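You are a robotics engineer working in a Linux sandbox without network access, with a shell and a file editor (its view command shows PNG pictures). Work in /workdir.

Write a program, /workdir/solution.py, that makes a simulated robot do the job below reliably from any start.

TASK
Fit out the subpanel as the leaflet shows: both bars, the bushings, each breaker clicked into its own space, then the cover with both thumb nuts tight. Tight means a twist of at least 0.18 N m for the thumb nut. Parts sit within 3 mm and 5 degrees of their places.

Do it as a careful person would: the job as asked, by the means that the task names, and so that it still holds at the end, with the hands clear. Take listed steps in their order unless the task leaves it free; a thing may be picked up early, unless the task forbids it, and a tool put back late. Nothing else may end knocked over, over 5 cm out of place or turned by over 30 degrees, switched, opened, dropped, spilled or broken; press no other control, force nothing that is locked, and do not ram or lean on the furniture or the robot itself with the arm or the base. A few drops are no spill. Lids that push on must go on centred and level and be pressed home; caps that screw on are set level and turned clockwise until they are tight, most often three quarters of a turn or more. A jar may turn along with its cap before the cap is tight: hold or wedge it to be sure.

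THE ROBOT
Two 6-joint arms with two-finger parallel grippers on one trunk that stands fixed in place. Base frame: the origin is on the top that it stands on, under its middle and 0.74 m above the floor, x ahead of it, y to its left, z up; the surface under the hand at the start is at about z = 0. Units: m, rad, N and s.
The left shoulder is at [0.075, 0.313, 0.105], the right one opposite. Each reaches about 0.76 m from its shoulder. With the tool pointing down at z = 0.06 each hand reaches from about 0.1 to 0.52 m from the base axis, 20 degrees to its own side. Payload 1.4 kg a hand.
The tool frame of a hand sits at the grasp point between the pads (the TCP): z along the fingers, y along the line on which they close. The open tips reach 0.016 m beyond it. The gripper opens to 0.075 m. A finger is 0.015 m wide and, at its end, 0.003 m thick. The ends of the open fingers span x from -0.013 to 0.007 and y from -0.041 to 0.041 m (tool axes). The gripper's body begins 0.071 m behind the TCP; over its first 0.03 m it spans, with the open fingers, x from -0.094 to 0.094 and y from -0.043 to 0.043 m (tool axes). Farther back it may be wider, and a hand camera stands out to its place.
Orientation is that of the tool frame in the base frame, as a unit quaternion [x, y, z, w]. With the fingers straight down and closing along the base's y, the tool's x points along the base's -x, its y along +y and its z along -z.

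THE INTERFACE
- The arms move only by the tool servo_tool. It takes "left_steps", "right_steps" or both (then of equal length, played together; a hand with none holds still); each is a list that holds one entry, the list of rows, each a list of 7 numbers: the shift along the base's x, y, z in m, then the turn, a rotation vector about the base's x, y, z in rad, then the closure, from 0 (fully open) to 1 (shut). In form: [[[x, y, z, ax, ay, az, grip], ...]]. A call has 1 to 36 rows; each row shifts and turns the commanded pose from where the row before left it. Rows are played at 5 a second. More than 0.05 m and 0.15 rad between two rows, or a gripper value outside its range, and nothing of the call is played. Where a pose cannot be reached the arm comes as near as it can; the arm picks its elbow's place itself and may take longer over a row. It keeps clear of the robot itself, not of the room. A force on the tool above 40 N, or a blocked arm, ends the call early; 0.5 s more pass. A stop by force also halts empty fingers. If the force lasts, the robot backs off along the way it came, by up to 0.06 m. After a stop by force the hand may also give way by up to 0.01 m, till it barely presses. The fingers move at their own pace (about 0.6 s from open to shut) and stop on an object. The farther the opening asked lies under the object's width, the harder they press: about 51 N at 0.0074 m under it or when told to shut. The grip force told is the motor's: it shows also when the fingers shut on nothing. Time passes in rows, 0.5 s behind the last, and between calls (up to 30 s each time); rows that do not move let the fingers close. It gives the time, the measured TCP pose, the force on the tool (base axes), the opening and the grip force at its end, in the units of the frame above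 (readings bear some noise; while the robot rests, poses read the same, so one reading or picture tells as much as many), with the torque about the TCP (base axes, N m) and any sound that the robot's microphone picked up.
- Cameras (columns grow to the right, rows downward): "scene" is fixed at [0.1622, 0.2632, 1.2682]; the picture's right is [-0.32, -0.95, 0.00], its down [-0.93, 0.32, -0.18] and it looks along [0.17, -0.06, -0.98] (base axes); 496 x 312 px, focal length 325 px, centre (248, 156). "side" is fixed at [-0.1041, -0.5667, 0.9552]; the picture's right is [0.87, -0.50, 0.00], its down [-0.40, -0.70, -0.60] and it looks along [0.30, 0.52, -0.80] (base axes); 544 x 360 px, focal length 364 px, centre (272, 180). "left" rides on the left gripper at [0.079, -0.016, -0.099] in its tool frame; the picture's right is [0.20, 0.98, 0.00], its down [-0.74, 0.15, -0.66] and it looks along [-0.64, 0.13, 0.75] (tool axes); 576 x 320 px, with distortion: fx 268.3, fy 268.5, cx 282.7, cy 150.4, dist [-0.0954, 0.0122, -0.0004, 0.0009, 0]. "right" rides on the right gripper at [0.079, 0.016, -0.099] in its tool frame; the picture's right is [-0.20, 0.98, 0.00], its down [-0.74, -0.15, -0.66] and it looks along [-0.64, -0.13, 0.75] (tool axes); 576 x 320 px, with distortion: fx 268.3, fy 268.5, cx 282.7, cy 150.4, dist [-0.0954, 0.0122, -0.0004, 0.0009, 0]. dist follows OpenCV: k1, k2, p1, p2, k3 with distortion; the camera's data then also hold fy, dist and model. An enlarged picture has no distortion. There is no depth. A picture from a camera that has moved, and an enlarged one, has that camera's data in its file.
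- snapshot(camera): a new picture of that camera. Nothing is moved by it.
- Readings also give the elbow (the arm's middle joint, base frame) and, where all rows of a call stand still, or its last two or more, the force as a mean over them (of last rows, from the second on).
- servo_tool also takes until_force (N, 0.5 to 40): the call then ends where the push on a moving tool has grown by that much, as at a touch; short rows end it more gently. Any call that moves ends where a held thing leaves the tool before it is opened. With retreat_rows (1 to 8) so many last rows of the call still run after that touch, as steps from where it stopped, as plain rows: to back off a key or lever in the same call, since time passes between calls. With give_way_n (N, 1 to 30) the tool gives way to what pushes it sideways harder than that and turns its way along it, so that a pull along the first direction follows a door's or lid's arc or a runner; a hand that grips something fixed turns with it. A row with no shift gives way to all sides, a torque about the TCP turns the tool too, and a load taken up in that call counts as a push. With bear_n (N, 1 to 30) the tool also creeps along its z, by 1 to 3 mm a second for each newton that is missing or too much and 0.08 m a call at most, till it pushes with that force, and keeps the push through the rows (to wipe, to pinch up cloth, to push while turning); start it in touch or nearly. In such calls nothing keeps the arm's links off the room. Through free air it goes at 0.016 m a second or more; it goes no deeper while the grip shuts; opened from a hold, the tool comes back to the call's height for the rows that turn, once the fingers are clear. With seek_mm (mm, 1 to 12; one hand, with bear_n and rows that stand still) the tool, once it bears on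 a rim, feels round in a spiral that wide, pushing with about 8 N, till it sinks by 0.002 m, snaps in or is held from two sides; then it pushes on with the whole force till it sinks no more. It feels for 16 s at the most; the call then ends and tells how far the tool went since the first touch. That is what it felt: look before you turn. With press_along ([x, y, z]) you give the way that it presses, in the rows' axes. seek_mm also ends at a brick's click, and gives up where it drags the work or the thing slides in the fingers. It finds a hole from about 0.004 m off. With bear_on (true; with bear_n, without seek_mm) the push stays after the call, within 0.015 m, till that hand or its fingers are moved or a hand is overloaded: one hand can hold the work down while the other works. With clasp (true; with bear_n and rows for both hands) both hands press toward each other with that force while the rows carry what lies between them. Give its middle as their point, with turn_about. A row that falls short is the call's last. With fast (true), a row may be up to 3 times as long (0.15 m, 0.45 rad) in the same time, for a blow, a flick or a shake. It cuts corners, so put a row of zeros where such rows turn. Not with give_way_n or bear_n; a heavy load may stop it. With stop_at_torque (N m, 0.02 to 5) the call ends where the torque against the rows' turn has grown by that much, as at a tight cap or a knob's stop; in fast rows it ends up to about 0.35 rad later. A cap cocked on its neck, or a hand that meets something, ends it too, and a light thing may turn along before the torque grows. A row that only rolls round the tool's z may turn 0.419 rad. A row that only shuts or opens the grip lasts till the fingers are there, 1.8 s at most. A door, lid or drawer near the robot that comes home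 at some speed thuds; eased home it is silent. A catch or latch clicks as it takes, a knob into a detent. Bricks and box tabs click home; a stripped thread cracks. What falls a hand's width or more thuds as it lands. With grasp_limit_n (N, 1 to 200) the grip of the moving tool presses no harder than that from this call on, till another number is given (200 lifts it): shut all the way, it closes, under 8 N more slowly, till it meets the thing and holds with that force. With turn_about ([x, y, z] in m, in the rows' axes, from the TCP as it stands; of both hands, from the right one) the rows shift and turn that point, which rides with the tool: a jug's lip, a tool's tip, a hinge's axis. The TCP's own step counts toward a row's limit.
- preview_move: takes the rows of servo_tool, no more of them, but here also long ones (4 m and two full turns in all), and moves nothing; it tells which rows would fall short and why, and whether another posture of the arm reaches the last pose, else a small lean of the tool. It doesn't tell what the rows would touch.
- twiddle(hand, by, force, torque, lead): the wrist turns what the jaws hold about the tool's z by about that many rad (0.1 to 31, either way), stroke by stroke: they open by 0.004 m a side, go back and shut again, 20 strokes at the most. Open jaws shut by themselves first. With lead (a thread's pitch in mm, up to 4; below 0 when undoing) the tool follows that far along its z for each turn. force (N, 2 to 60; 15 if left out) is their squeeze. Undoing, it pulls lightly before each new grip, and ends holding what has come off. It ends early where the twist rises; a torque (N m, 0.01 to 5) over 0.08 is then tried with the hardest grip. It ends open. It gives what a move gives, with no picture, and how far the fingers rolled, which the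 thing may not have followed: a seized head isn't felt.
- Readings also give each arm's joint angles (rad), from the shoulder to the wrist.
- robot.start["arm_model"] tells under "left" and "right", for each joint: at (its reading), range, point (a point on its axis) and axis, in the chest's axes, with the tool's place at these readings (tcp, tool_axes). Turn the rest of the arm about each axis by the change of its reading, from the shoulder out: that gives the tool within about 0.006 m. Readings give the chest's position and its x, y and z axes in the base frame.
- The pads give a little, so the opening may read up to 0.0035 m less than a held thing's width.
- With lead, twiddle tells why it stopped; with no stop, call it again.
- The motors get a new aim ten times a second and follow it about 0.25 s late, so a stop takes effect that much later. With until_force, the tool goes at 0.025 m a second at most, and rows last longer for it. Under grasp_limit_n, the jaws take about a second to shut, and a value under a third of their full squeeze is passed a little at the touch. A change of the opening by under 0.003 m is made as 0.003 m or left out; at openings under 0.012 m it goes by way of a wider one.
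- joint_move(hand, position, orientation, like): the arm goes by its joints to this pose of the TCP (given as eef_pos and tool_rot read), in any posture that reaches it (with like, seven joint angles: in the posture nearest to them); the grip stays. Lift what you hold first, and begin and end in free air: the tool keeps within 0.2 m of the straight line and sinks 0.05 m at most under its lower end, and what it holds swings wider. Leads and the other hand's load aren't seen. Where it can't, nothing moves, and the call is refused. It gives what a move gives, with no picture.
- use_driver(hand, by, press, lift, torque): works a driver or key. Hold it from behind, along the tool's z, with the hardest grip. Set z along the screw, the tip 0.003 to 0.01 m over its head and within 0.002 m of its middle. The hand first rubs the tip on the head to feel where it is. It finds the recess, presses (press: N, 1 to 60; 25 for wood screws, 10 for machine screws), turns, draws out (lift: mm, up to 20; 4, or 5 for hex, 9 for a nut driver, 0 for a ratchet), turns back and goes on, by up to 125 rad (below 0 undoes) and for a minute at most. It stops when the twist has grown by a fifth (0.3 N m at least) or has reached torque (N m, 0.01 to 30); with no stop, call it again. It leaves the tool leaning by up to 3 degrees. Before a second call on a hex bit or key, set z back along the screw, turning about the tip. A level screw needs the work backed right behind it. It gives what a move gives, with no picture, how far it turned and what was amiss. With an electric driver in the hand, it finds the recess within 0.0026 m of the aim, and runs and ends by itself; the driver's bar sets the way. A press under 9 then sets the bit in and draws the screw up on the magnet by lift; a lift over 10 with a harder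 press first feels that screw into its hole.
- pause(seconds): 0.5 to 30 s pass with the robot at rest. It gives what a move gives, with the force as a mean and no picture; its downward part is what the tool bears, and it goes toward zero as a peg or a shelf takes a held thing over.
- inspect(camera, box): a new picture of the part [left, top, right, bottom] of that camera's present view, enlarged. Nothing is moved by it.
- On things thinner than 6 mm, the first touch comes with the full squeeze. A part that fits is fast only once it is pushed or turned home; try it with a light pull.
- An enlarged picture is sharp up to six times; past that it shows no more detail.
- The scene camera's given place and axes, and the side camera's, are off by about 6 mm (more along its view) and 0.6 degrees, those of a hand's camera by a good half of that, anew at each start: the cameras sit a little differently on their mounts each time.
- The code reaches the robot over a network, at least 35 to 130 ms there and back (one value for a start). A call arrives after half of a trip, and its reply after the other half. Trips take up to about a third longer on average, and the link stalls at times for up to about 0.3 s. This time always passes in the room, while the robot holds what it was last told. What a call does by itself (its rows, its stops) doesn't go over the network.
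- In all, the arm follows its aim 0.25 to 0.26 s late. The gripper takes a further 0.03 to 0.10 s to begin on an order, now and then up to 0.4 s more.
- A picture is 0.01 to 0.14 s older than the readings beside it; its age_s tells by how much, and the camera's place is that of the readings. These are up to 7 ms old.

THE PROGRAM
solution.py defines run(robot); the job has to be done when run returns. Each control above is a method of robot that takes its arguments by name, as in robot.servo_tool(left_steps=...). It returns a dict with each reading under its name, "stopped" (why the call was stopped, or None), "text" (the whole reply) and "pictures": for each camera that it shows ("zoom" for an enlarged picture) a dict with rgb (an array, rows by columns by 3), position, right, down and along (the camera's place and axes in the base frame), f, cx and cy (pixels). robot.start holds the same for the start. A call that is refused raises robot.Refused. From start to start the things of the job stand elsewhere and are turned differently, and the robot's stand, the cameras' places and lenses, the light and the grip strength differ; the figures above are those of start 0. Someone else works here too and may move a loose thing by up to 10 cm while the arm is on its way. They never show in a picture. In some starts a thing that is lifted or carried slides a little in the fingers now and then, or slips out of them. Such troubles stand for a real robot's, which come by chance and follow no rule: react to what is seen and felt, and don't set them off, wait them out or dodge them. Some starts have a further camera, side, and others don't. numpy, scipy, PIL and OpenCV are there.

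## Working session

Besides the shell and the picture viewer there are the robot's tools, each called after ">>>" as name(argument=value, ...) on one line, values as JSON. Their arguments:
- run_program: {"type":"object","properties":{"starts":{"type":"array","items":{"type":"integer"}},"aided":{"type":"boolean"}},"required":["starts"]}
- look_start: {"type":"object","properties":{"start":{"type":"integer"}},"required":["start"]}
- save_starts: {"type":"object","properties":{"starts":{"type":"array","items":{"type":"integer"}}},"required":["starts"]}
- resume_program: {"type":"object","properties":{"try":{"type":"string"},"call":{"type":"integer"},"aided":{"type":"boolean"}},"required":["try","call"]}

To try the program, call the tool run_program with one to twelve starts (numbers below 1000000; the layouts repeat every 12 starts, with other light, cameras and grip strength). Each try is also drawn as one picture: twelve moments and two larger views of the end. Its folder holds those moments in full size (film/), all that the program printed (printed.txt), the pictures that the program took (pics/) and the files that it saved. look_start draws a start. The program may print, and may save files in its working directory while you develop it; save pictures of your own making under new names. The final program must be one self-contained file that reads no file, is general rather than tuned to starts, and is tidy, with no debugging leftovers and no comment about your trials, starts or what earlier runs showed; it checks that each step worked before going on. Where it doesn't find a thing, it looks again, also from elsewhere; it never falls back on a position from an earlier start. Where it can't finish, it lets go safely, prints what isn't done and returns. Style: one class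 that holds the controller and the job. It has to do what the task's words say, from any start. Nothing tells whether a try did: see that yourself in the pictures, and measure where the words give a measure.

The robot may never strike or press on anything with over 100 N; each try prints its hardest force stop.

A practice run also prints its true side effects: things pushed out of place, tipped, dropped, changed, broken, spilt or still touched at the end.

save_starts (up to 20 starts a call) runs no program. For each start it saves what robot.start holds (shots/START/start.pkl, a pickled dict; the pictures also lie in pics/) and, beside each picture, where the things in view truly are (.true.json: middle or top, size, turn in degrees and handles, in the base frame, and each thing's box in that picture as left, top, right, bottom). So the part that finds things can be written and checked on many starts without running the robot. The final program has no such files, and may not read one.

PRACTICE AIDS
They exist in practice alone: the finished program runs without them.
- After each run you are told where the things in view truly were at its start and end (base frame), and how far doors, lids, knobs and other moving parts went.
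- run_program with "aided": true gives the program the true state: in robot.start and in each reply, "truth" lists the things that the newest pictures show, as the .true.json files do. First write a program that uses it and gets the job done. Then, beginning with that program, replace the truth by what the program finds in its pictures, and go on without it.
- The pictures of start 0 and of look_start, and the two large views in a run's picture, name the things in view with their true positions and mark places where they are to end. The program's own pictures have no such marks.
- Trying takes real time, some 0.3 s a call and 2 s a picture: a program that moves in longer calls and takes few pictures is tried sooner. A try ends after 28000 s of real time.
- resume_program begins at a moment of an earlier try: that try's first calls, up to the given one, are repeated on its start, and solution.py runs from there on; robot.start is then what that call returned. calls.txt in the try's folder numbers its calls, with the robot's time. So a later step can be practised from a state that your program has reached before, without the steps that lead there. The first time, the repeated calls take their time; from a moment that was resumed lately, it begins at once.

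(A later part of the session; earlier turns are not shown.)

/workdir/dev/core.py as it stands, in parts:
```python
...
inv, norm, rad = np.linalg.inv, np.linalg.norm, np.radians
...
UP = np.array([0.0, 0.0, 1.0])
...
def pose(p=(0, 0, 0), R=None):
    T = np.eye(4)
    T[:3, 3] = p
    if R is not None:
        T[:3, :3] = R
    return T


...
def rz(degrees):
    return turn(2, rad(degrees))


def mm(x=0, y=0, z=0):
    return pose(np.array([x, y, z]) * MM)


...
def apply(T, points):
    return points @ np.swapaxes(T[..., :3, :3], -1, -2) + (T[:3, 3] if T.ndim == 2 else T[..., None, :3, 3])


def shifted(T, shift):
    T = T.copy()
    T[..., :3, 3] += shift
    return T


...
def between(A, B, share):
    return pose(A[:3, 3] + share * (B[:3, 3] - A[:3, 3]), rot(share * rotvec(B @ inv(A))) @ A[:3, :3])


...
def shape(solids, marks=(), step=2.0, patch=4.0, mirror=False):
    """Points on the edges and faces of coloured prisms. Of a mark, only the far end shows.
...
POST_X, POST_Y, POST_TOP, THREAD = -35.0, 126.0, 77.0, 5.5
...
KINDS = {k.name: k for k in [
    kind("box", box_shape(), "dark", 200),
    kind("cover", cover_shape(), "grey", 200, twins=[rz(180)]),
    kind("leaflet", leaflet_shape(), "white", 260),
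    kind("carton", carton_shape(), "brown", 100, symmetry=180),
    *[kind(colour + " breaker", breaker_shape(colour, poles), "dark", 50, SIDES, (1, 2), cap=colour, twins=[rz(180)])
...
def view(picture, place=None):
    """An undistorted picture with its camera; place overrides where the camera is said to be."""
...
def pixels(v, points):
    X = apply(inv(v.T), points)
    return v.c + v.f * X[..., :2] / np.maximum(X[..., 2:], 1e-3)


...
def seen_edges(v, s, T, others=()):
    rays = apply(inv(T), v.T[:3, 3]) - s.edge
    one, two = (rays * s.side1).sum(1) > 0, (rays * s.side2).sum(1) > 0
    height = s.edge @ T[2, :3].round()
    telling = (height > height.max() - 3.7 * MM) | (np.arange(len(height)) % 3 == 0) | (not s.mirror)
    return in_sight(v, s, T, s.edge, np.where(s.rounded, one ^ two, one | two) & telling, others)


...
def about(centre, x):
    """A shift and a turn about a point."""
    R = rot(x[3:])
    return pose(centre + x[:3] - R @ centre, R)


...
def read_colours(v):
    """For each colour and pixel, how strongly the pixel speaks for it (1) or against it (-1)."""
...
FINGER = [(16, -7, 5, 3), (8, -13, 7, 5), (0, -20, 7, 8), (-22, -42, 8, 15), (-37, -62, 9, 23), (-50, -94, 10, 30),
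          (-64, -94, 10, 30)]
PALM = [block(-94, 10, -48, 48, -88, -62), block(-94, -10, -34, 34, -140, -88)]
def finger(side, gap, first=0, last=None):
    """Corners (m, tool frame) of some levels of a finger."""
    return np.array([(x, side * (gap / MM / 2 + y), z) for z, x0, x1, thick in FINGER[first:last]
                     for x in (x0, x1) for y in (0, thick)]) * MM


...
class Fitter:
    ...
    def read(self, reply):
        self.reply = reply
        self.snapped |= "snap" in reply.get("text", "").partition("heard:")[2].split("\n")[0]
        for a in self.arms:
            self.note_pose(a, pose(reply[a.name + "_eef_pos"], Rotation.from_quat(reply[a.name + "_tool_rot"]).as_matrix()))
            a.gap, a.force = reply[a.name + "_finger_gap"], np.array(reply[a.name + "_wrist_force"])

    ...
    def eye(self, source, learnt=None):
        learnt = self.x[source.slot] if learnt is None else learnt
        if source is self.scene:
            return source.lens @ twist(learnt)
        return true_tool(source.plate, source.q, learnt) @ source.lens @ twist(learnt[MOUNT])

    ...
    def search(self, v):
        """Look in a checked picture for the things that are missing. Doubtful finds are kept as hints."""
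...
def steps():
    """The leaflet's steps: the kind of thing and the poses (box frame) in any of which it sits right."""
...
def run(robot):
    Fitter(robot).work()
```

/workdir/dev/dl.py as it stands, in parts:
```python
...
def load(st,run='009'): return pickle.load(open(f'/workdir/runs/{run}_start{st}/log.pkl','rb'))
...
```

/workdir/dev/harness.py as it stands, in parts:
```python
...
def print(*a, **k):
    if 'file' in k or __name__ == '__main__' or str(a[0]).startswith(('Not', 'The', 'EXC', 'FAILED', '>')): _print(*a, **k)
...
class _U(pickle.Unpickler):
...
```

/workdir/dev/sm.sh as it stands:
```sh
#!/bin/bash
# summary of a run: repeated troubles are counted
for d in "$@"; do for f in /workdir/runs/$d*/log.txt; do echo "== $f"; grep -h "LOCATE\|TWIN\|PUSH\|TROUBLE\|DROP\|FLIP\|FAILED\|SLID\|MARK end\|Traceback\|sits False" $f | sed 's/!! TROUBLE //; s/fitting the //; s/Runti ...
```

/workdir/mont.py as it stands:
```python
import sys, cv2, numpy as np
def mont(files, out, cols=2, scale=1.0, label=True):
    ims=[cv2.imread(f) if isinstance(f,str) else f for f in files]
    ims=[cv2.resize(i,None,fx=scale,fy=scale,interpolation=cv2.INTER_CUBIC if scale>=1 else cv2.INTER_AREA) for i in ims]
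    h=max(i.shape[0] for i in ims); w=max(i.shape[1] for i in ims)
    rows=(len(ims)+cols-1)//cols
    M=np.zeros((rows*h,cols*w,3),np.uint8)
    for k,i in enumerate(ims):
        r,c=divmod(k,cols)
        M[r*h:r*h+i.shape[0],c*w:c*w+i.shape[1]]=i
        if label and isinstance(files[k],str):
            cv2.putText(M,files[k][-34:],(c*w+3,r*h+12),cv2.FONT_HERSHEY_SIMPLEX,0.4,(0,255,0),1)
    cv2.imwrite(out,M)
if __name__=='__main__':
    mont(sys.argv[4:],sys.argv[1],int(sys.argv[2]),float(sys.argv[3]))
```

>>> run_program(starts=[156,161,158,164], aided=true)

```text
start 156: the program ran to its end; ended at 369 s after 189 calls; force stops 0; side effects: none; picture: runs/043_start156/film.png
truly, at the start (base frame, m): neutral bar middle [0.49, 0.297, 0.008], turned -96.0 degrees; ground bar middle [0.596, 0.421, 0.008], turned -112.0 degrees; cable bushing middle [0.636, 0.502, 0.013], turned 3.0 degrees; cable bushing middle [0.408, 0.335, 0.013], turned 31.0 degrees; cable bushing middle [0.435, 0.181, 0.013], turned -93.0 degrees; subpanel cover middle [0.355, 0.546, 0.021], turned -97.0 degrees; orange double breaker middle [0.419, -0.171, 0.025], turned -139.0 degrees; yellow breaker middle [0.207, -0.182, 0.012], turned 104.0 degrees; white breaker middle [0.496, 0.021, 0.012], turned 27.0 degrees; blue breaker middle [0.128, 0.049, 0.012], turned -124.0 degrees; yellow breaker middle [0.274, -0.424, 0.012], turned 107.0 degrees; yellow breaker middle [0.427, 0.043, 0.012], turned 178.0 degrees; white breaker middle [0.51, -0.285, 0.012], turned -170.0 degrees; thumb nut middle [0.098, -0.182, 0.008], turned 163.0 degrees; thumb nut middle [0.502, -0.064, 0.008], turned 101.0 degrees; cable staple carton middle [0.67, -0.35, 0.035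], turned -99.0 degrees
truly, at the end (base frame, m): neutral bar middle [0.285, 0.041, 0.028], turned 4.0 degrees; ground bar middle [0.596, 0.421, 0.008], turned -112.0 degrees; cable bushing middle [0.636, 0.502, 0.013], turned 3.0 degrees; cable bushing middle [0.408, 0.335, 0.013], turned 31.0 degrees; cable bushing middle [0.435, 0.181, 0.013], turned -93.0 degrees; subpanel cover middle [0.355, 0.546, 0.021], turned -97.0 degrees; orange double breaker middle [0.419, -0.171, 0.025], turned -139.0 degrees; yellow breaker middle [0.207, -0.182, 0.012], turned 104.0 degrees; white breaker middle [0.496, 0.021, 0.012], turned 27.0 degrees; blue breaker middle [0.128, 0.049, 0.012], turned -124.0 degrees; yellow breaker middle [0.274, -0.424, 0.012], turned 107.0 degrees; yellow breaker middle [0.427, 0.043, 0.012], turned 178.0 degrees; white breaker middle [0.51, -0.285, 0.012], turned -170.0 degrees; thumb nut middle [0.098, -0.182, 0.008], turned 163.0 degrees; thumb nut middle [0.502, -0.064, 0.008], turned 101.0 degrees
Not done: fitting the neutral bar, fitting the ground bar, fitting the bushing, fitting the bushing, fitting the bushing, fitting the orange breaker, fitting the yellow breaker, fitting the white breaker, fitting the blue breaker, fitting the yellow breaker, fitting the yellow breaker, fitting the white breaker, fitting the cover, fitting the nut, tightening the nut, fitting the nut, tightening the nut

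start 161: the program ran to its end; ended at 1214 s after 461 calls; force stops 0; side effects: none; picture: runs/043_start161/film.png
truly, at the start (base frame, m): neutral bar middle [0.458, -0.16, 0.008], turned 118.0 degrees; ground bar middle [0.551, 0.065, 0.008], turned -98.0 degrees; cable bushing middle [0.444, -0.245, 0.013], turned 2.0 degrees; cable bushing middle [0.479, -0.084, 0.013], turned -41.0 degrees; cable bushing middle [0.301, -0.517, 0.013], turned -69.0 degrees; subpanel cover middle [0.407, 0.174, 0.023], turned -35.0 degrees; orange double breaker middle [0.381, -0.548, 0.025], turned -175.0 degrees; yellow breaker middle [0.482, -0.331, 0.012], turned 105.0 degrees; white breaker middle [0.503, -0.779, 0.012], turned 31.0 degrees; blue breaker middle [0.261, -0.627, 0.012], turned 36.0 degrees; yellow breaker middle [0.181, -0.86, 0.012], turned 178.0 degrees; yellow breaker middle [0.37, -0.705, 0.012], turned 163.0 degrees; white breaker middle [0.138, -0.706, 0.012], turned 132.0 degrees; thumb nut middle [0.259, -0.866, 0.008], turned -21.0 degrees; thumb nut middle [0.151, -0.524, 0.008], turned -63.0 degrees; leaflet middle [0.662, -0.437, 0.133], turned -94.0 degrees
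truly, at the end (base frame, m): neutral bar middle [0.327, -0.424, 0.051], turned 88.0 degrees; ground bar middle [0.551, 0.065, 0.008], turned -98.0 degrees; cable bushing middle [0.444, -0.245, 0.013], turned 2.0 degrees; cable bushing middle [0.479, -0.084, 0.013], turned -41.0 degrees; cable bushing middle [0.301, -0.517, 0.013], turned -69.0 degrees; subpanel cover middle [0.407, 0.174, 0.023], turned -35.0 degrees; orange double breaker middle [0.381, -0.548, 0.025], turned -175.0 degrees; yellow breaker middle [0.482, -0.331, 0.012], turned 105.0 degrees; white breaker middle [0.503, -0.779, 0.012], turned 31.0 degrees; blue breaker middle [0.261, -0.627, 0.012], turned 36.0 degrees; yellow breaker middle [0.181, -0.86, 0.012], turned 178.0 degrees; yellow breaker middle [0.37, -0.705, 0.012], turned 163.0 degrees; white breaker middle [0.138, -0.706, 0.012], turned 132.0 degrees; thumb nut middle [0.259, -0.866, 0.008], turned -21.0 degrees; thumb nut middle [0.151, -0.524, 0.008], turned -63.0 degrees
Not done: fitting the neutral bar, fitting the ground bar, fitting the bushing, fitting the bushing, fitting the bushing, fitting the orange breaker, fitting the yellow breaker, fitting the white breaker, fitting the blue breaker, fitting the yellow breaker, fitting the yellow breaker, fitting the white breaker, fitting the cover, fitting the nut, tightening the nut, fitting the nut, tightening the nut

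start 158: the program ran to its end; ended at 423 s after 307 calls; force stops 0; side effects: none; picture: runs/043_start158/film.png
truly, at the start (base frame, m): neutral bar middle [0.574, -0.076, 0.008], turned 90.0 degrees; ground bar middle [0.454, -0.141, 0.008], turned 82.0 degrees; cable bushing middle [0.433, -0.017, 0.013], turned 13.0 degrees; cable bushing middle [0.461, 0.051, 0.013], turned 51.0 degrees; cable bushing middle [0.411, -0.304, 0.013], turned 63.0 degrees; subpanel cover middle [0.285, 0.045, 0.023], turned -90.0 degrees; orange double breaker middle [0.44, -0.727, 0.025], turned 85.0 degrees; yellow breaker middle [0.254, -0.728, 0.012], turned -168.0 degrees; white breaker middle [0.156, -0.631, 0.012], turned -7.0 degrees; blue breaker middle [0.088, -0.795, 0.012], turned 29.0 degrees; yellow breaker middle [0.421, -0.581, 0.012], turned 178.0 degrees; yellow breaker middle [0.417, -0.447, 0.012], turned 137.0 degrees; white breaker middle [0.316, -0.561, 0.012], turned -104.0 degrees; thumb nut middle [0.202, -0.523, 0.008], turned 73.0 degrees; thumb nut middle [0.311, -0.484, 0.008], turned -76.0 degrees
truly, at the end (base frame, m): neutral bar middle [0.194, -0.241, 0.034], turned 90.0 degrees; ground bar middle [0.194, -0.359, 0.034], turned 90.0 degrees; cable bushing middle [0.433, -0.017, 0.013], turned 13.0 degrees; cable bushing middle [0.461, 0.051, 0.013], turned 51.0 degrees; cable bushing middle [0.256, -0.421, 0.022], turned 37.0 degrees; subpanel cover middle [0.285, 0.045, 0.023], turned -90.0 degrees; orange double breaker middle [0.44, -0.727, 0.025], turned 85.0 degrees; yellow breaker middle [0.254, -0.728, 0.012], turned -168.0 degrees; white breaker middle [0.156, -0.631, 0.012], turned -7.0 degrees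; blue breaker middle [0.088, -0.795, 0.012], turned 29.0 degrees; yellow breaker middle [0.421, -0.581, 0.012], turned 178.0 degrees; yellow breaker middle [0.422, -0.448, 0.012], turned 141.0 degrees; white breaker middle [0.316, -0.561, 0.012], turned -104.0 degrees; thumb nut middle [0.202, -0.523, 0.008], turned 73.0 degrees; thumb nut middle [0.311, -0.484, 0.008], turned -76.0 degrees
Not done: fitting the bushing, fitting the bushing, fitting the bushing, fitting the orange breaker, fitting the yellow breaker, fitting the white breaker, fitting the blue breaker, fitting the yellow breaker, fitting the yellow breaker, fitting the white breaker, fitting the cover, fitting the nut, tightening the nut, fitting the nut, tightening the nut

start 164: the program ran to its end; ended at 535 s after 288 calls; force stops 0; side effects: none; picture: runs/043_start164/film.png
truly, at the start (base frame, m): neutral bar middle [0.527, 0.785, 0.008], turned -132.0 degrees; ground bar middle [0.578, 0.688, 0.008], turned 2.0 degrees; cable bushing middle [0.492, 0.27, 0.013], turned 132.0 degrees; cable bushing middle [0.474, 0.669, 0.013], turned 177.0 degrees; cable bushing middle [0.424, 0.529, 0.013], turned 108.0 degrees; subpanel cover middle [0.28, 0.672, 0.023], turned -92.0 degrees; orange double breaker middle [0.035, -0.111, 0.025], turned -111.0 degrees; yellow breaker middle [0.447, 0.376, 0.012], turned 3.0 degrees; white breaker middle [0.13, 0.049, 0.012], turned -55.0 degrees; blue breaker middle [0.331, -0.159, 0.012], turned -147.0 degrees; yellow breaker middle [0.308, 0.103, 0.012], turned 82.0 degrees; yellow breaker middle [0.427, 0.173, 0.012], turned -89.0 degrees; white breaker middle [0.409, 0.041, 0.012], turned -91.0 degrees; thumb nut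 middle [0.319, 0.179, 0.008], turned 0.0 degrees; thumb nut middle [0.309, 0.026, 0.008], turned 150.0 degrees; cable staple carton middle [0.67, -0.15, 0.035], turned -99.0 degrees
truly, at the end (base frame, m): neutral bar middle [0.224, 0.434, 0.011], turned -91.0 degrees; ground bar middle [0.578, 0.688, 0.008], turned 2.0 degrees; cable bushing middle [0.492, 0.27, 0.013], turned 132.0 degrees; cable bushing middle [0.474, 0.669, 0.013], turned 177.0 degrees; cable bushing middle [0.424, 0.529, 0.013], turned 108.0 degrees; subpanel cover middle [0.28, 0.672, 0.023], turned -92.0 degrees; orange double breaker middle [0.035, -0.111, 0.025], turned -111.0 degrees; yellow breaker middle [0.447, 0.376, 0.012], turned 3.0 degrees; white breaker middle [0.13, 0.049, 0.012], turned -55.0 degrees; blue breaker middle [0.331, -0.159, 0.012], turned -147.0 degrees; yellow breaker middle [0.308, 0.103, 0.012], turned 82.0 degrees; yellow breaker middle [0.427, 0.173, 0.012], turned -89.0 degrees; white breaker middle [0.409, 0.041, 0.012], turned -91.0 degrees; thumb nut middle [0.319, 0.179, 0.008], turned 0.0 degrees; thumb nut middle [0.309, 0.026, 0.008], turned 150.0 degrees
Not done: fitting the neutral bar, fitting the ground bar, fitting the bushing, fitting the bushing, fitting the bushing, fitting the orange breaker, fitting the yellow breaker, fitting the white breaker, fitting the blue breaker, fitting the yellow breaker, fitting the yellow breaker, fitting the white breaker, fitting the cover, fitting the nut, tightening the nut, fitting the nut, tightening the nut
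```

```bash
cd /workdir/dev; N=22 W=135 ./sm.sh 043 | grep -v sabotage\'; cat > loclib.py <<'EOF'
exec(open('/workdir/dev/rawlib.py').read())
def loc(run,call):
    n,s=run.split('_'); d=NS(**_U(open(f'/workdir/runs/{int(n):03d}_start{s}/loc/{call}.pkl','rb')).load()); vs=[]
    for w in d.views:
        v=view(dict(rgb=w['rgb'],f=w['f'],cx=w['c'][0]+.5,cy=w['c'][1]+.5),w['T']); v.blind=w['blind']; read_colours(v); vs.append(v)
    d.views=vs; d.shapes=[(k.shape,T) for k,T in d.things]; d.box=[T for k,T in d.things if k.name=='box'][0]
    return d
def crop(v,items,point,size=0.16,out=330):
    u=pixels(v,point[None])[0]; r=size/2*v.f/norm(point-v.T[:3,3]); sc=out/(2*r)
    im=cv2.warpAffine(v.rgb[...,::-1],np.array([[sc,0,(r-u[0])*sc],[0,sc,(r-u[1])*sc]]),(out,out),flags=cv2.INTER_CUBIC)
    im=(255*(im/255)**0.7).astype(np.uint8)
    for s,T,col in items:
        for p in pixels(v,apply(T,s.edge[seen_edges(v,s,T)])): cv2.circle(im,tuple(np.round((p-u+r)*sc*8).astype(int)),6,col,-1,cv2.LINE_AA,3)
    return im
def locs(pat):
    return [(p.split('/')[3][:3]+'_'+p.split('start')[1].split('/')[0],int(os.path.basename(p)[:-4])) for p in sorted(glob.glob(f'/workdir/runs/{pat}*/loc/*.pkl'),key=lambda p:(os.path.dirname(p),int(os.path.basename(p)[:-4])))]
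EOF
```

```text
== /workdir/runs/043_start156/log.txt
  71   147 DROP sabotage neutral bar in box at [-81 -128 106]
  89   192   LOCATE neutral bar score 1.68 [-32 -114 33] up [-0.2 0.0 -1.0] true-err [-9 2 5] tilt 117 cpu 5
 101   214 neutral bar ('the fingers did not close on the neutral bar')
 120   263 neutral bar ('the neutral bar is not where it was')
 137   293   LOCATE neutral bar score 1.78 [-31 -114 30] up [0.3 -0.0 -1.0] true-err [-13 4 3] tilt 114 cpu 5
 150   323 neutral bar ('the fingers did not close on the neutral bar')
 160   329 neutral bar ('no way was found to fetch a neutral bar') x4
 187   329 FAILED neutral bar real 434 cpu 143 pics 121 rss 793
 189   369 end real 442 cpu 143 pics 121 rss 793
== /workdir/runs/043_start158/log.txt
 133   205   TWIN ground bar [0.0 0.0 1.0] true-err [-3 1 1] tilt 0
 146   228 DROP sabotage ground bar in box at [88 -107 125]
 189   275   SLID [-2.4 0.2 1.6][0.1 1.1 0.4]
 259   360 DROP sabotage bushing in box at [-3 -132 125]
 277   384   LOCATE bushing score 4.19 [12 -121 21] up [0.3 -0.6 -0.7] true-err [-3 2 -0] tilt 43 cpu 5
 277   384 bushing ('no way was found to fetch a bushing') x4
 305   400 FAILED bushing real 481 cpu 87 pics 156 rss 798
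 307   422 end real 486 cpu 87 pics 156 rss 798
== /workdir/runs/043_start161/log.txt
  72   122 DROP sabotage neutral bar in box at [51 -77 113]
  90   170   LOCATE neutral bar score 0.03 [-346 -493 45] up [1.0 0.1 -0.1] true-err [-386 -360 -6] tilt 91 cpu 5
  99   200 neutral bar ('the neutral bar is not where it was')
 115   241   LOCATE neutral bar score 0.51 [-395 -506 9] up [-0.0 -0.2 -1.0] true-err [-437 -373 -43] tilt 87 cpu 5
 121   264   LOCATE neutral bar score 0.72 [35 -132 52] up [-0.9 0.1 -0.4] true-err [-4 -1 1] tilt 87 cpu 5
 165   364 neutral bar ('the neutral bar is not where it was')
 182   411   LOCATE neutral bar score 0.17 [-348 -503 44] up [-1.0 0.1 0.2] true-err [-390 -370 -8] tilt 90 cpu 5
 188   434   LOCATE neutral bar score 0.75 [37 -129 51] up [-0.9 -0.0 0.4] true-err [-3 1 -0] tilt 90 cpu 4
 194   465   LOCATE neutral bar score 0.49 [-390 -231 44] up [-1.0 -0.1 -0.1] true-err [-431 -99 -8] tilt 90 cpu 4
 233   552 neutral bar ('the neutral bar is not where it was')
 250   594   LOCATE neutral bar score 0.29 [-352 -498 46] up [-0.9 0.1 0.3] true-err [-395 -366 -5] tilt 90 cpu 5
 256   623   LOCATE neutral bar score 0.81 [26 -119 19] up [0.2 -0.5 -0.8] true-err [-14 10 -32] tilt 90 cpu 5
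 256   623 neutral bar ('no way was found to fetch a neutral bar')
 272   678   LOCATE neutral bar score 0.22 [-342 -491 47] up [1.0 -0.1 0.3] true-err [-385 -360 -4] tilt 90 cpu 5
 278   709   LOCATE neutral bar score 0.65 [55 -82 48] up [-0.9 0.3 -0.4] true-err [16 47 -4] tilt 90 cpu 4
 284   741   LOCATE neutral bar score 0.39 [-390 -230 43] up [0.9 0.1 -0.4] true-err [-430 -98 -9] tilt 90 cpu 5
 323   827 neutral bar ('the neutral bar is not where it was')
 339   858   LOCATE neutral bar score 0.61 [83 -69 69] up [0.0 0.3 1.0] true-err [44 60 17] tilt 90 cpu 5
 345   893   LOCATE neutral bar score 0.27 [-392 -262 15] up [-0.1 0.0 -1.0] true-err [-433 -130 -37] tilt 90 cpu 5
 388  1002 neutral bar ('the neutral bar is not where it was')
 404  1049   LOCATE neutral bar score 0.17 [-392 -510 41] up [0.9 0.0 -0.4] true-err [-434 -379 -10] tilt 90 cpu 5
== /workdir/runs/043_start164/log.txt
  63   107   TWIN neutral bar [-0.0 1.0 -0.0] true-err [3 6 -2] tilt 1
  63   107 neutral bar ('the neutral bar sits otherwise in the fingers')
  84   128 neutral bar ('the neutral bar is not where it was')
 101   168   LOCATE neutral bar score 0.38 [-225 361 46] up [-1.0 -0.1 -0.1] true-err [8 10 1] tilt 90 cpu 5
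 107   201   LOCATE neutral bar score -0.40 [258 411 10] up [0.2 -0.3 -0.9] true-err [490 58 -35] tilt 90 cpu 5
 148   288 neutral bar ('the neutral bar is not where it was') x2
 236   425 DROP sabotage neutral bar in box at [-71 109 98]
 254   461 neutral bar ('no way was found to fetch a neutral bar') x3
 286   523 FAILED neutral bar real 648 cpu 206 pics 167 rss 824
 288   535 end real 656 cpu 206 pics 167 rss 824
```

```bash
cd /workdir/dev; python3 - <<'EOF'
exec(open('/workdir/dev/loclib.py').read())
ims=[]
for run,c in (('43_156',89),('43_158',277),('43_161',121),('43_164',101)):
    d=loc(run,c); p=apply(d.T,d.k.shape.centre)
    ims+=[crop(v,[(d.k.shape,d.T,(0,255,0))],p) for v in d.views]+[np.zeros((330,330,3),np.uint8)]*(4-len(d.views))
mont.mont(ims,'/workdir/v/a.png',4,0.9)
EOF
```

```text
(no output)
```

View /workdir/v/a.png

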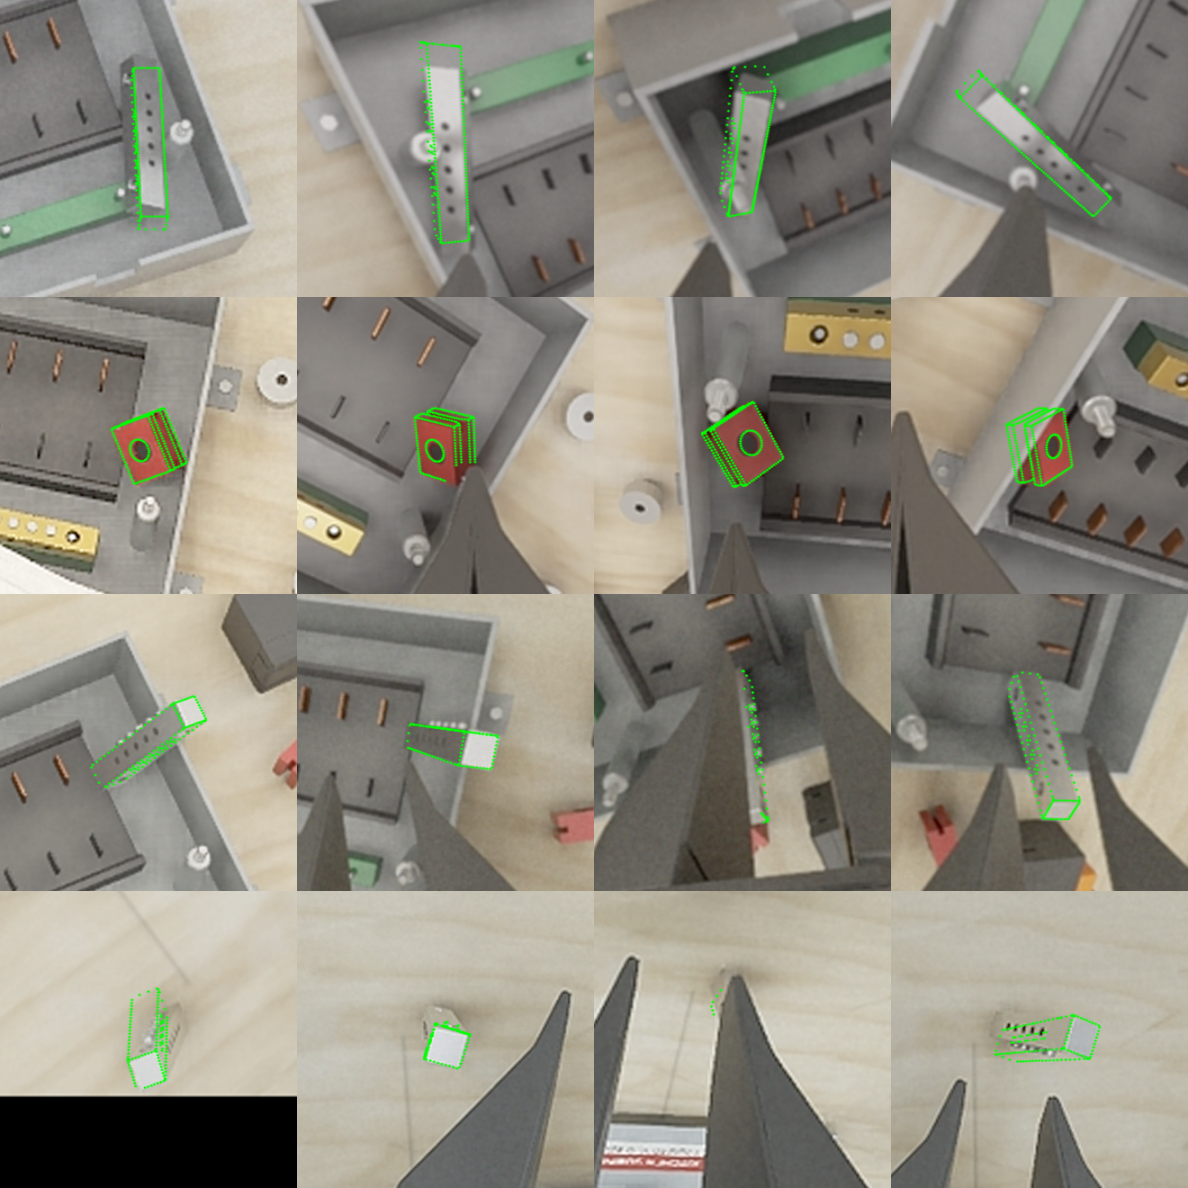

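```bash
cd /workdir/dev; sed -n '1,130p' ../src/e_body.py | grep -v '^$'
```

```text
# ---------------------------------------------------------------- the robot's body
def tube(a, b, radius):
    """Points whose hull is a capsule."""
    ball = np.array([(x, y, z) for x in (-1, 0, 1) for y in (-1, 0, 1) for z in (-1, 0, 1) if x or y or z], float)
    ball *= radius / norm(ball, axis=1)[:, None]
    return np.vstack([a + ball, b + ball])
# One finger, level by level: z, x from, x to, thickness (mm).
FINGER = [(16, -7, 5, 3), (8, -13, 7, 5), (0, -20, 7, 8), (-22, -42, 8, 15), (-37, -62, 9, 23), (-50, -94, 10, 30),
          (-64, -94, 10, 30)]
PALM = [block(-94, 10, -48, 48, -88, -62), block(-94, -10, -34, 34, -140, -88)]
def finger(side, gap, first=0, last=None):
    """Corners (m, tool frame) of some levels of a finger."""
    return np.array([(x, side * (gap / MM / 2 + y), z) for z, x0, x1, thick in FINGER[first:last]
                     for x in (x0, x1) for y in (0, thick)]) * MM
def stalk(hand):
    """The middle of a hand's camera, and where its stalk leaves the wrist (tool frame)."""
    return np.array([0.086, 0.017 if hand == "right" else -0.017, -0.108]), np.array([-0.044, 0, -0.112])
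def hand_bodies(hand, gap):
    camera, root = stalk(hand)
    return ([finger(s, gap, i, i + 2) for s in (-1, 1) for i in range(len(FINGER) - 1)] + PALM
            + [tube(camera, camera, 0.024), tube(camera, root, 0.012)])
def arm_bodies(frames, hand, gap):
    """Convex bodies of an arm, as points in the base frame."""
    at = [T[:3, 3] for T in frames]
    crook = apply(frames[2], np.array([-0.055, 0, 0.045]))
    return ([tube(at[0], at[0] + 0.1 * UP, 0.045), tube(at[1], at[2], 0.045), tube(at[2], crook, 0.052),
             tube(crook, at[3], 0.045), tube(at[3], at[4], 0.052), tube(at[4], apply(frames[5], 0.05 * UP), 0.045)]
            + [apply(frames[6], body) for body in hand_bodies(hand, gap)])
def along_edges(solid, spacing):
    """Points on the edges of a prism."""
    k = len(solid) // 2
    pairs = [(a + i, a + (i + 1) % k) for a in (0, k) for i in range(k)] + [(i, k + i) for i in range(k)]
    points = np.vstack([np.linspace(solid[a], solid[b], int(norm(solid[a] - solid[b]) / spacing) + 2) for a, b in pairs])
    return np.unique(points.round(5), axis=0)
def finger_points(gap, spacing):
    rails = [finger(side, gap).reshape(-1, 4, 3) for side in (-1, 1)]
    rails = [r[:, k] for r in rails for k in range(4)] + [r[2:, 1::2].mean(1) for r in rails]
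    return np.vstack([np.linspace(a, b, int(norm(a - b) / spacing) + 1, endpoint=False)
                      for rail in rails for a, b in zip(rail, rail[1:])])
def hand_outline(hand):
    """Points (tool frame) on or in the shut hand, how each moves as the hand opens, and the room (m) that each needs."""
    camera, root = stalk(hand)
    fingers, palm = finger_points(1e-6, 0.009), along_edges(PALM[0], 0.012)
    balls = [(camera, 0.019), (root - 0.013 * UP, 0.034)] + [(root + t * (camera - root), 0.009) for t in (0.4, 0.55, 0.7, 0.85)]
    points = np.vstack([fingers, palm, [centre for centre, _ in balls]])
    opens = np.sign(points) * [0, 0.5, 0] * (np.arange(len(points)) < len(fingers))[:, None]
    radii = np.r_[np.zeros(len(fingers) + len(palm)), [radius for _, radius in balls]]
    return points, opens, radii + 0.0005 + 0.04 * norm(points - [0, 0, 0.014], axis=1)
OUTLINES = {hand: hand_outline(hand) for hand in HANDS}
def hand_points(hand, gaps):
    points, opens, needs = OUTLINES[hand]
    return points + np.asarray(gaps)[..., None, None] * opens, needs
def capsules(frames):
    """An arm from its foot to its hand, as ends and radii."""
    at, sideways = [T[..., :3, 3] for T in frames], 0.015 * frames[0][..., :3, 1]
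    crook = at[2] + frames[2][..., :3, :3] @ [-0.055, 0, 0.045]
    return [(at[0], at[0] + 0.05 * UP, 0.045), (at[1] - sideways, at[1] + sideways, 0.045), (at[1], at[2], 0.032),
            (at[2], crook, 0.05), (crook, at[3], 0.042), (at[3], at[4], 0.045),
            (at[4], at[5] + 0.05 * frames[5][..., :3, 2], 0.042)]
def from_capsules(points, bodies):
    """Distances of points (..., n, 3) from the nearest of some capsules."""
    out = np.inf
    for a, b, radius in bodies:
        a, b = a[..., None, :], b[..., None, :]
        t = (((points - a) * (b - a)).sum(-1) / ((b - a) ** 2).sum(-1)).clip(0, 1)
        out = np.minimum(out, norm(points - a - t[..., None] * (b - a), axis=-1) - radius)
    return out
def from_solids(solids, hulls, points, most):
    """Distances of points (n, 3) from the nearest of some convex solids, up to a most for each."""
    out = np.zeros(len(points)) + most
    for solid, hull in zip(solids, hulls):
        i = np.flatnonzero(points[:, 2] < solid[:, 2].max() + out)
        away = norm(np.maximum(np.maximum(solid.min(0) - points[i], points[i] - solid.max(0)), 0), axis=1)
        i, away = i[away < out[i]], away[away < out[i]]
        out[i] = np.minimum(out[i], np.maximum(away, (points[i] @ hull[:, :3].T + hull[:, 3]).max(1)))
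    return out
def clearance(obstacles, points, needs, most):
    """For sets of points (sets, n, 3), the least room that is left to shapes at their places."""
    flat, need = points.reshape(-1, 3), np.tile(needs, len(points))
    out = np.full(len(flat), most)
    for s, T, extra in obstacles:
        corners, reach = apply(T, s.corners), out + need + extra
        low, high = corners.min(0), corners.max(0)
        i = np.flatnonzero(flat[:, 2] < high[2] + reach)
        i = i[(np.maximum(low[:2] - flat[i, :2], flat[i, :2] - high[:2]) < reach[i, None]).all(1)]
        if len(i):
            out[i] = from_solids(s.solids, s.hulls, apply(inv(T), flat[i]), reach[i]) - need[i] - extra
    return out.reshape(points.shape[:2]).min(1)
FOOT = shape([(block(-38, 38, -102, 102, 0, 8), "dark")], step=50, patch=50)
POLE = [(np.array([-0.02, 0, 0]), np.array([-0.02, 0, 0.03]), 0.064), (np.array([-0.02, 0, 0]), np.array([-0.2, 0, 0.6]), 0.04)]
TRUNK = [tube(*capsule) for capsule in POLE]
# The robot's own idea of its body, which it never lets overlap: frame (0: the arm's plate), ends and radius (mm).
GUARDED = [(1, (11, 0, 117), (24, 0, 106), 51), (2, (14, 0, 30), (-33, 0, 252), 45), (3, (0, -34, 10), (-20, 34, 20), 62)]
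GUARDED_POLE = [(0, (22, 0, 18), (0, 0, 74), 46), (0, (35, 0, 0), (-177, 0, 600), 28)]
GUARDED_ARM = [(4, (20, 0, 9), (-56, 0, 76), 34), (3, (-30, 0, 100), (0, 0, 252), 28)]
```

```bash
cd /workdir/runs; grep -h "DROP" 0[23]*/log.txt 040*/log.txt 041*/log.txt| sed 's/stopped in row//' | awk '{$1="";$2="";print}' | sort -u | python3 -c "
import sys,re
for l in sys.stdin:
    m=re.search(r'DROP (.*?) \[(\S+) (\S+) (\S+)\] box \[(\S+) (\S+)\] (.*)',l)
    if m: print(m[1][:8],int(m[2])-int(m[5]),int(m[3])-int(m[6]),m[4],m[7].replace(' (','').replace(' of ','/')[:8].strip(),end=' | ')
"; python3 -c "import mujoco" ; python3 -c "import pybullet"; grep -l "left the tool" 0*/log.txt | wc -l; grep -h "left the tool" 0*/log.txt | grep "  mv" | wc -l
```

```text
blue bre -173 -148 116 7ri/18 | blue bre -272 -199 46 2ri/2 | blue bre 24 -15 118 1ri/2 | blue bre 30 -27 170 25r/29 | bushing -71 -6 142 12l/14 | neutral  -249 276 130 18l/22 | nut -167 -245 109 14r/20 | nut 126 -25 101 6le/20 | nut 145 -322 109 5ri/15 | orange b -109 -369 153 5ri/22 | orange b 28 -284 166 9ri/23 | orange b 6 -235 98 1le/15 | orange b 136 -304 114 4ri/22 | white br -132 -284 141 14r/31 | white br -104 -262 133 5le/6 | white br 87 -220 185 26l/34 | white br 177 -160 103 4ri/25 | white br 148 -369 51 1ri/25 | yellow b -80 -360 111 4ri/33 | yellow b 34 -120 164 13r/21 | yellow b 61 -403 45 2ri/2 | 11
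26Traceback (most recent call last):
  File "<string>", line 1, in <module>
    import pybullet
ModuleNotFoundError: No module named 'pybullet'
```

```bash
cd /tmp; python3 -c "import mujoco; print(mujoco.__version__)"; python3 -m pip list 2>/dev/null | tr -s ' ' | tr '\n' ';' | cut -c1-700
```

```text
3.10.0
```

```bash
cd /workdir/dev; cat planlib.py | head -30; cat > phys.py <<'EOF'
exec(open('/workdir/dev/rawlib.py').read())
import mujoco, copy
def _q(T): q=Rotation.from_matrix(T[:3,:3]).as_quat(); return np.r_[q[3],q[:3]]
def _s(x): return ' '.join('%.6f'%v for v in np.ravel(x))
def _T(p,q): return pose(np.array(p),Rotation.from_quat(np.r_[q[1:],q[0]]).as_matrix())
PMASS={'breaker':0.12,'bar':0.1,'bushing':0.015,'nut':0.04,'cover':0.5}
class World:
    def __init__(s,fixed,k,T,hand=True):
        A=[]
        def geoms(solids,extra=''):
            o=''
            for p in solids: A.append('<mesh name="m%d" vertex="%s"/>'%(len(A),_s(p))); o+='<geom type="mesh" mesh="m%d" %s/>'%(len(A)-1,extra)
            return o
        W=''.join(geoms([apply(P,x) for x in kk.shape.solids]) for kk,P in fixed)
        sol=k.shape.solids[:1] if k.family=='bar' else k.shape.solids
        from scipy.spatial import ConvexHull
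        dens=PMASS[k.family]*(1.6 if 'orange' in k.name else 1)/sum(ConvexHull(x).volume for x in k.shape.solids)
        W+='<body name="t" pos="%s" quat="%s"><freejoint/>%s</body>'%(_s(T[:3,3]),_s(_q(T)),geoms(k.shape.solids,'density="%f" contype="3" conaffinity="3"'%dens)); E=''
        if hand:
            W+='<body name="h" pos="0 0 1"><freejoint/><inertial pos="0 0 -0.03" mass="1" diaginertia="0.004 0.004 0.004"/>'+geoms(PALM[:1],'contype="1" conaffinity="0"')
            for side in(-1,1): W+='<body><joint name="f%d" type="slide" axis="0 %d 0" range="0 0.0375" limited="true" damping="60" armature="0.3"/><inertial pos="0 0 0" mass="0.05" diaginertia="1e-4 1e-4 1e-4"/>%s</body>'%(side,side,geoms([finger(side,0,i,i+2) for i in range(len(FINGER)-1)],'contype="1" conaffinity="0" friction="0.9 0.004 0.0001" condim="4"'))
            W+='</body>'; E='<equality><joint joint1="f1" joint2="f-1" solref="0.004 1"/></equality><actuator>'+''.join('<position joint="f%d" kp="8000" forcerange="-45 45" forcelimited="true"/>'%x for x in(-1,1))+'</actuator>'
        s.m=mujoco.MjModel.from_xml_string('<mujoco><option timestep="0.001" integrator="implicitfast" cone="elliptic" impratio="5"/><default><geom friction="0.5 0.002 0.0001" solref="0.005 1" solimp="0.95 0.99 0.001"/></default><asset>%s</asset><worldbody><geom type="plane" size="3 3 1"/>%s</worldbody>%s</mujoco>'%(''.join(A),W,E))
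        s.d=mujoco.MjData(s.m); s.hand=hand; s.aim=None; s.k=k; s.peak=0
    def thing(s): return _T(s.d.qpos[:3],s.d.qpos[3:7])
    def tool(s): return _T(s.d.qpos[7:10],s.d.qpos[10:14])
    def gap(s): return s.d.qpos[14]+s.d.qpos[15]
    def teleport(s,T,opening): s.d.qpos[7:10]=T[:3,3]; s.d.qpos[10:14]=_q(T); s.d.qpos[14:16]=opening/2; s.d.qvel[6:]=0; s.d.ctrl[:]=opening/2; s.aim=T; s.force=np.zeros(3)
    def run(s,secs,to=None,limit=1e9):
        n=int(secs/0.005); A=s.aim
        for i in range(n):
            if s.hand and s.aim is not None:
                if to is not None and i%4==0: s.aim=between(A,to,min(1,(i+4)/n))
                T=s.tool(); f=3000*(s.aim[:3,3]-T[:3,3]); s.force=f; s.peak=max(s.peak,norm(f))
                R=s.aim[:3,:3]@T[:3,:3].T; tq=40*np.array([R[2,1]-R[1,2],R[0,2]-R[2,0],R[1,0]-R[0,1]])/2
                s.d.qfrc_applied[6:9]=f+[0,0,1.1*9.81]; s.d.qfrc_applied[9:12]=T[:3,:3].T@tq; s.m.dof_damping[6:9]=120; s.m.dof_damping[9:12]=1.0
                if norm(f)>limit: s.aim=shifted(T,f/norm(f)*0.001); return True
            mujoco.mj_step(s.m,s.d,5)
def scene(step,box):
    S=steps(); return [(KINDS['box'],box)]+[(KINDS[n],box@seats[0]@mm(z=-THREAD*(n=='nut'))) for n,seats in S[:step]]
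if __name__=='__main__' and sys.argv[0].endswith('phys.py'):
    rng=np.random.default_rng(0); out=[]; S=steps()
    while len(out)<240:
        step=[0,1,2,3,4,5,6,7,8,9,10,11,5,6,7,8,9,10,11,13][len(out)%20]; k=KINDS[S[step][0]]; seat=S[step][1][0]
        if rng.random()<0.6: T=about(seat[:3,3],np.r_[rng.normal(size=2)*0.035,0,rng.normal(size=3)*[0.2,0.2,0.4]])@seat
        else: T=shifted(about(np.zeros(3),np.r_[0,0,0,rng.normal(size=3)*0.3])@rz(rng.uniform(0,360))@k.rests[rng.choice([0,*k.usual])],np.r_[rng.uniform(-1,1,2)*[0.09,0.14],0])
        T=shifted(T,(rng.uniform(0.07,0.12)+0.02*(step==13)-apply(T,k.shape.corners)[:,2].min())*UP)
        w=World(scene(step,np.eye(4)),k,T,False); w.d.qvel[:2]=rng.normal(size=2)*0.08; w.d.qvel[3:6]=rng.normal(size=3)*1.5; w.run(2.0)
        c=apply(w.thing(),k.shape.centre)
        if abs(c[0])<0.1 and abs(c[1])<0.15 and norm(w.d.qvel[:3])<0.01: out.append((step,w.thing()))
    pickle.dump(out,open('/workdir/dev/falls.pkl','wb'))
EOF
time python3 phys.py
```

```text
# offline: plan and route the whole job kinematically from the surveys of t_surv.py
exec(open('/workdir/dev/rawlib.py').read())
class G(Fitter):
    def held_back(s,a,Q): return None
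def surveyed(n):
    F=G.__new__(G); F.__dict__.update(_U(open(f'/tmp/sv{n}.pkl','rb')).load())
    for t in F.things: t.lost=False
    for h in F.hints[:1]: F.adopt(None,h)
    return F
def put(F,a,q): F.note_pose(a,F.reading_for(a,q))
real	0m13.220s
user	0m12.966s
sys	0m0.305s
```

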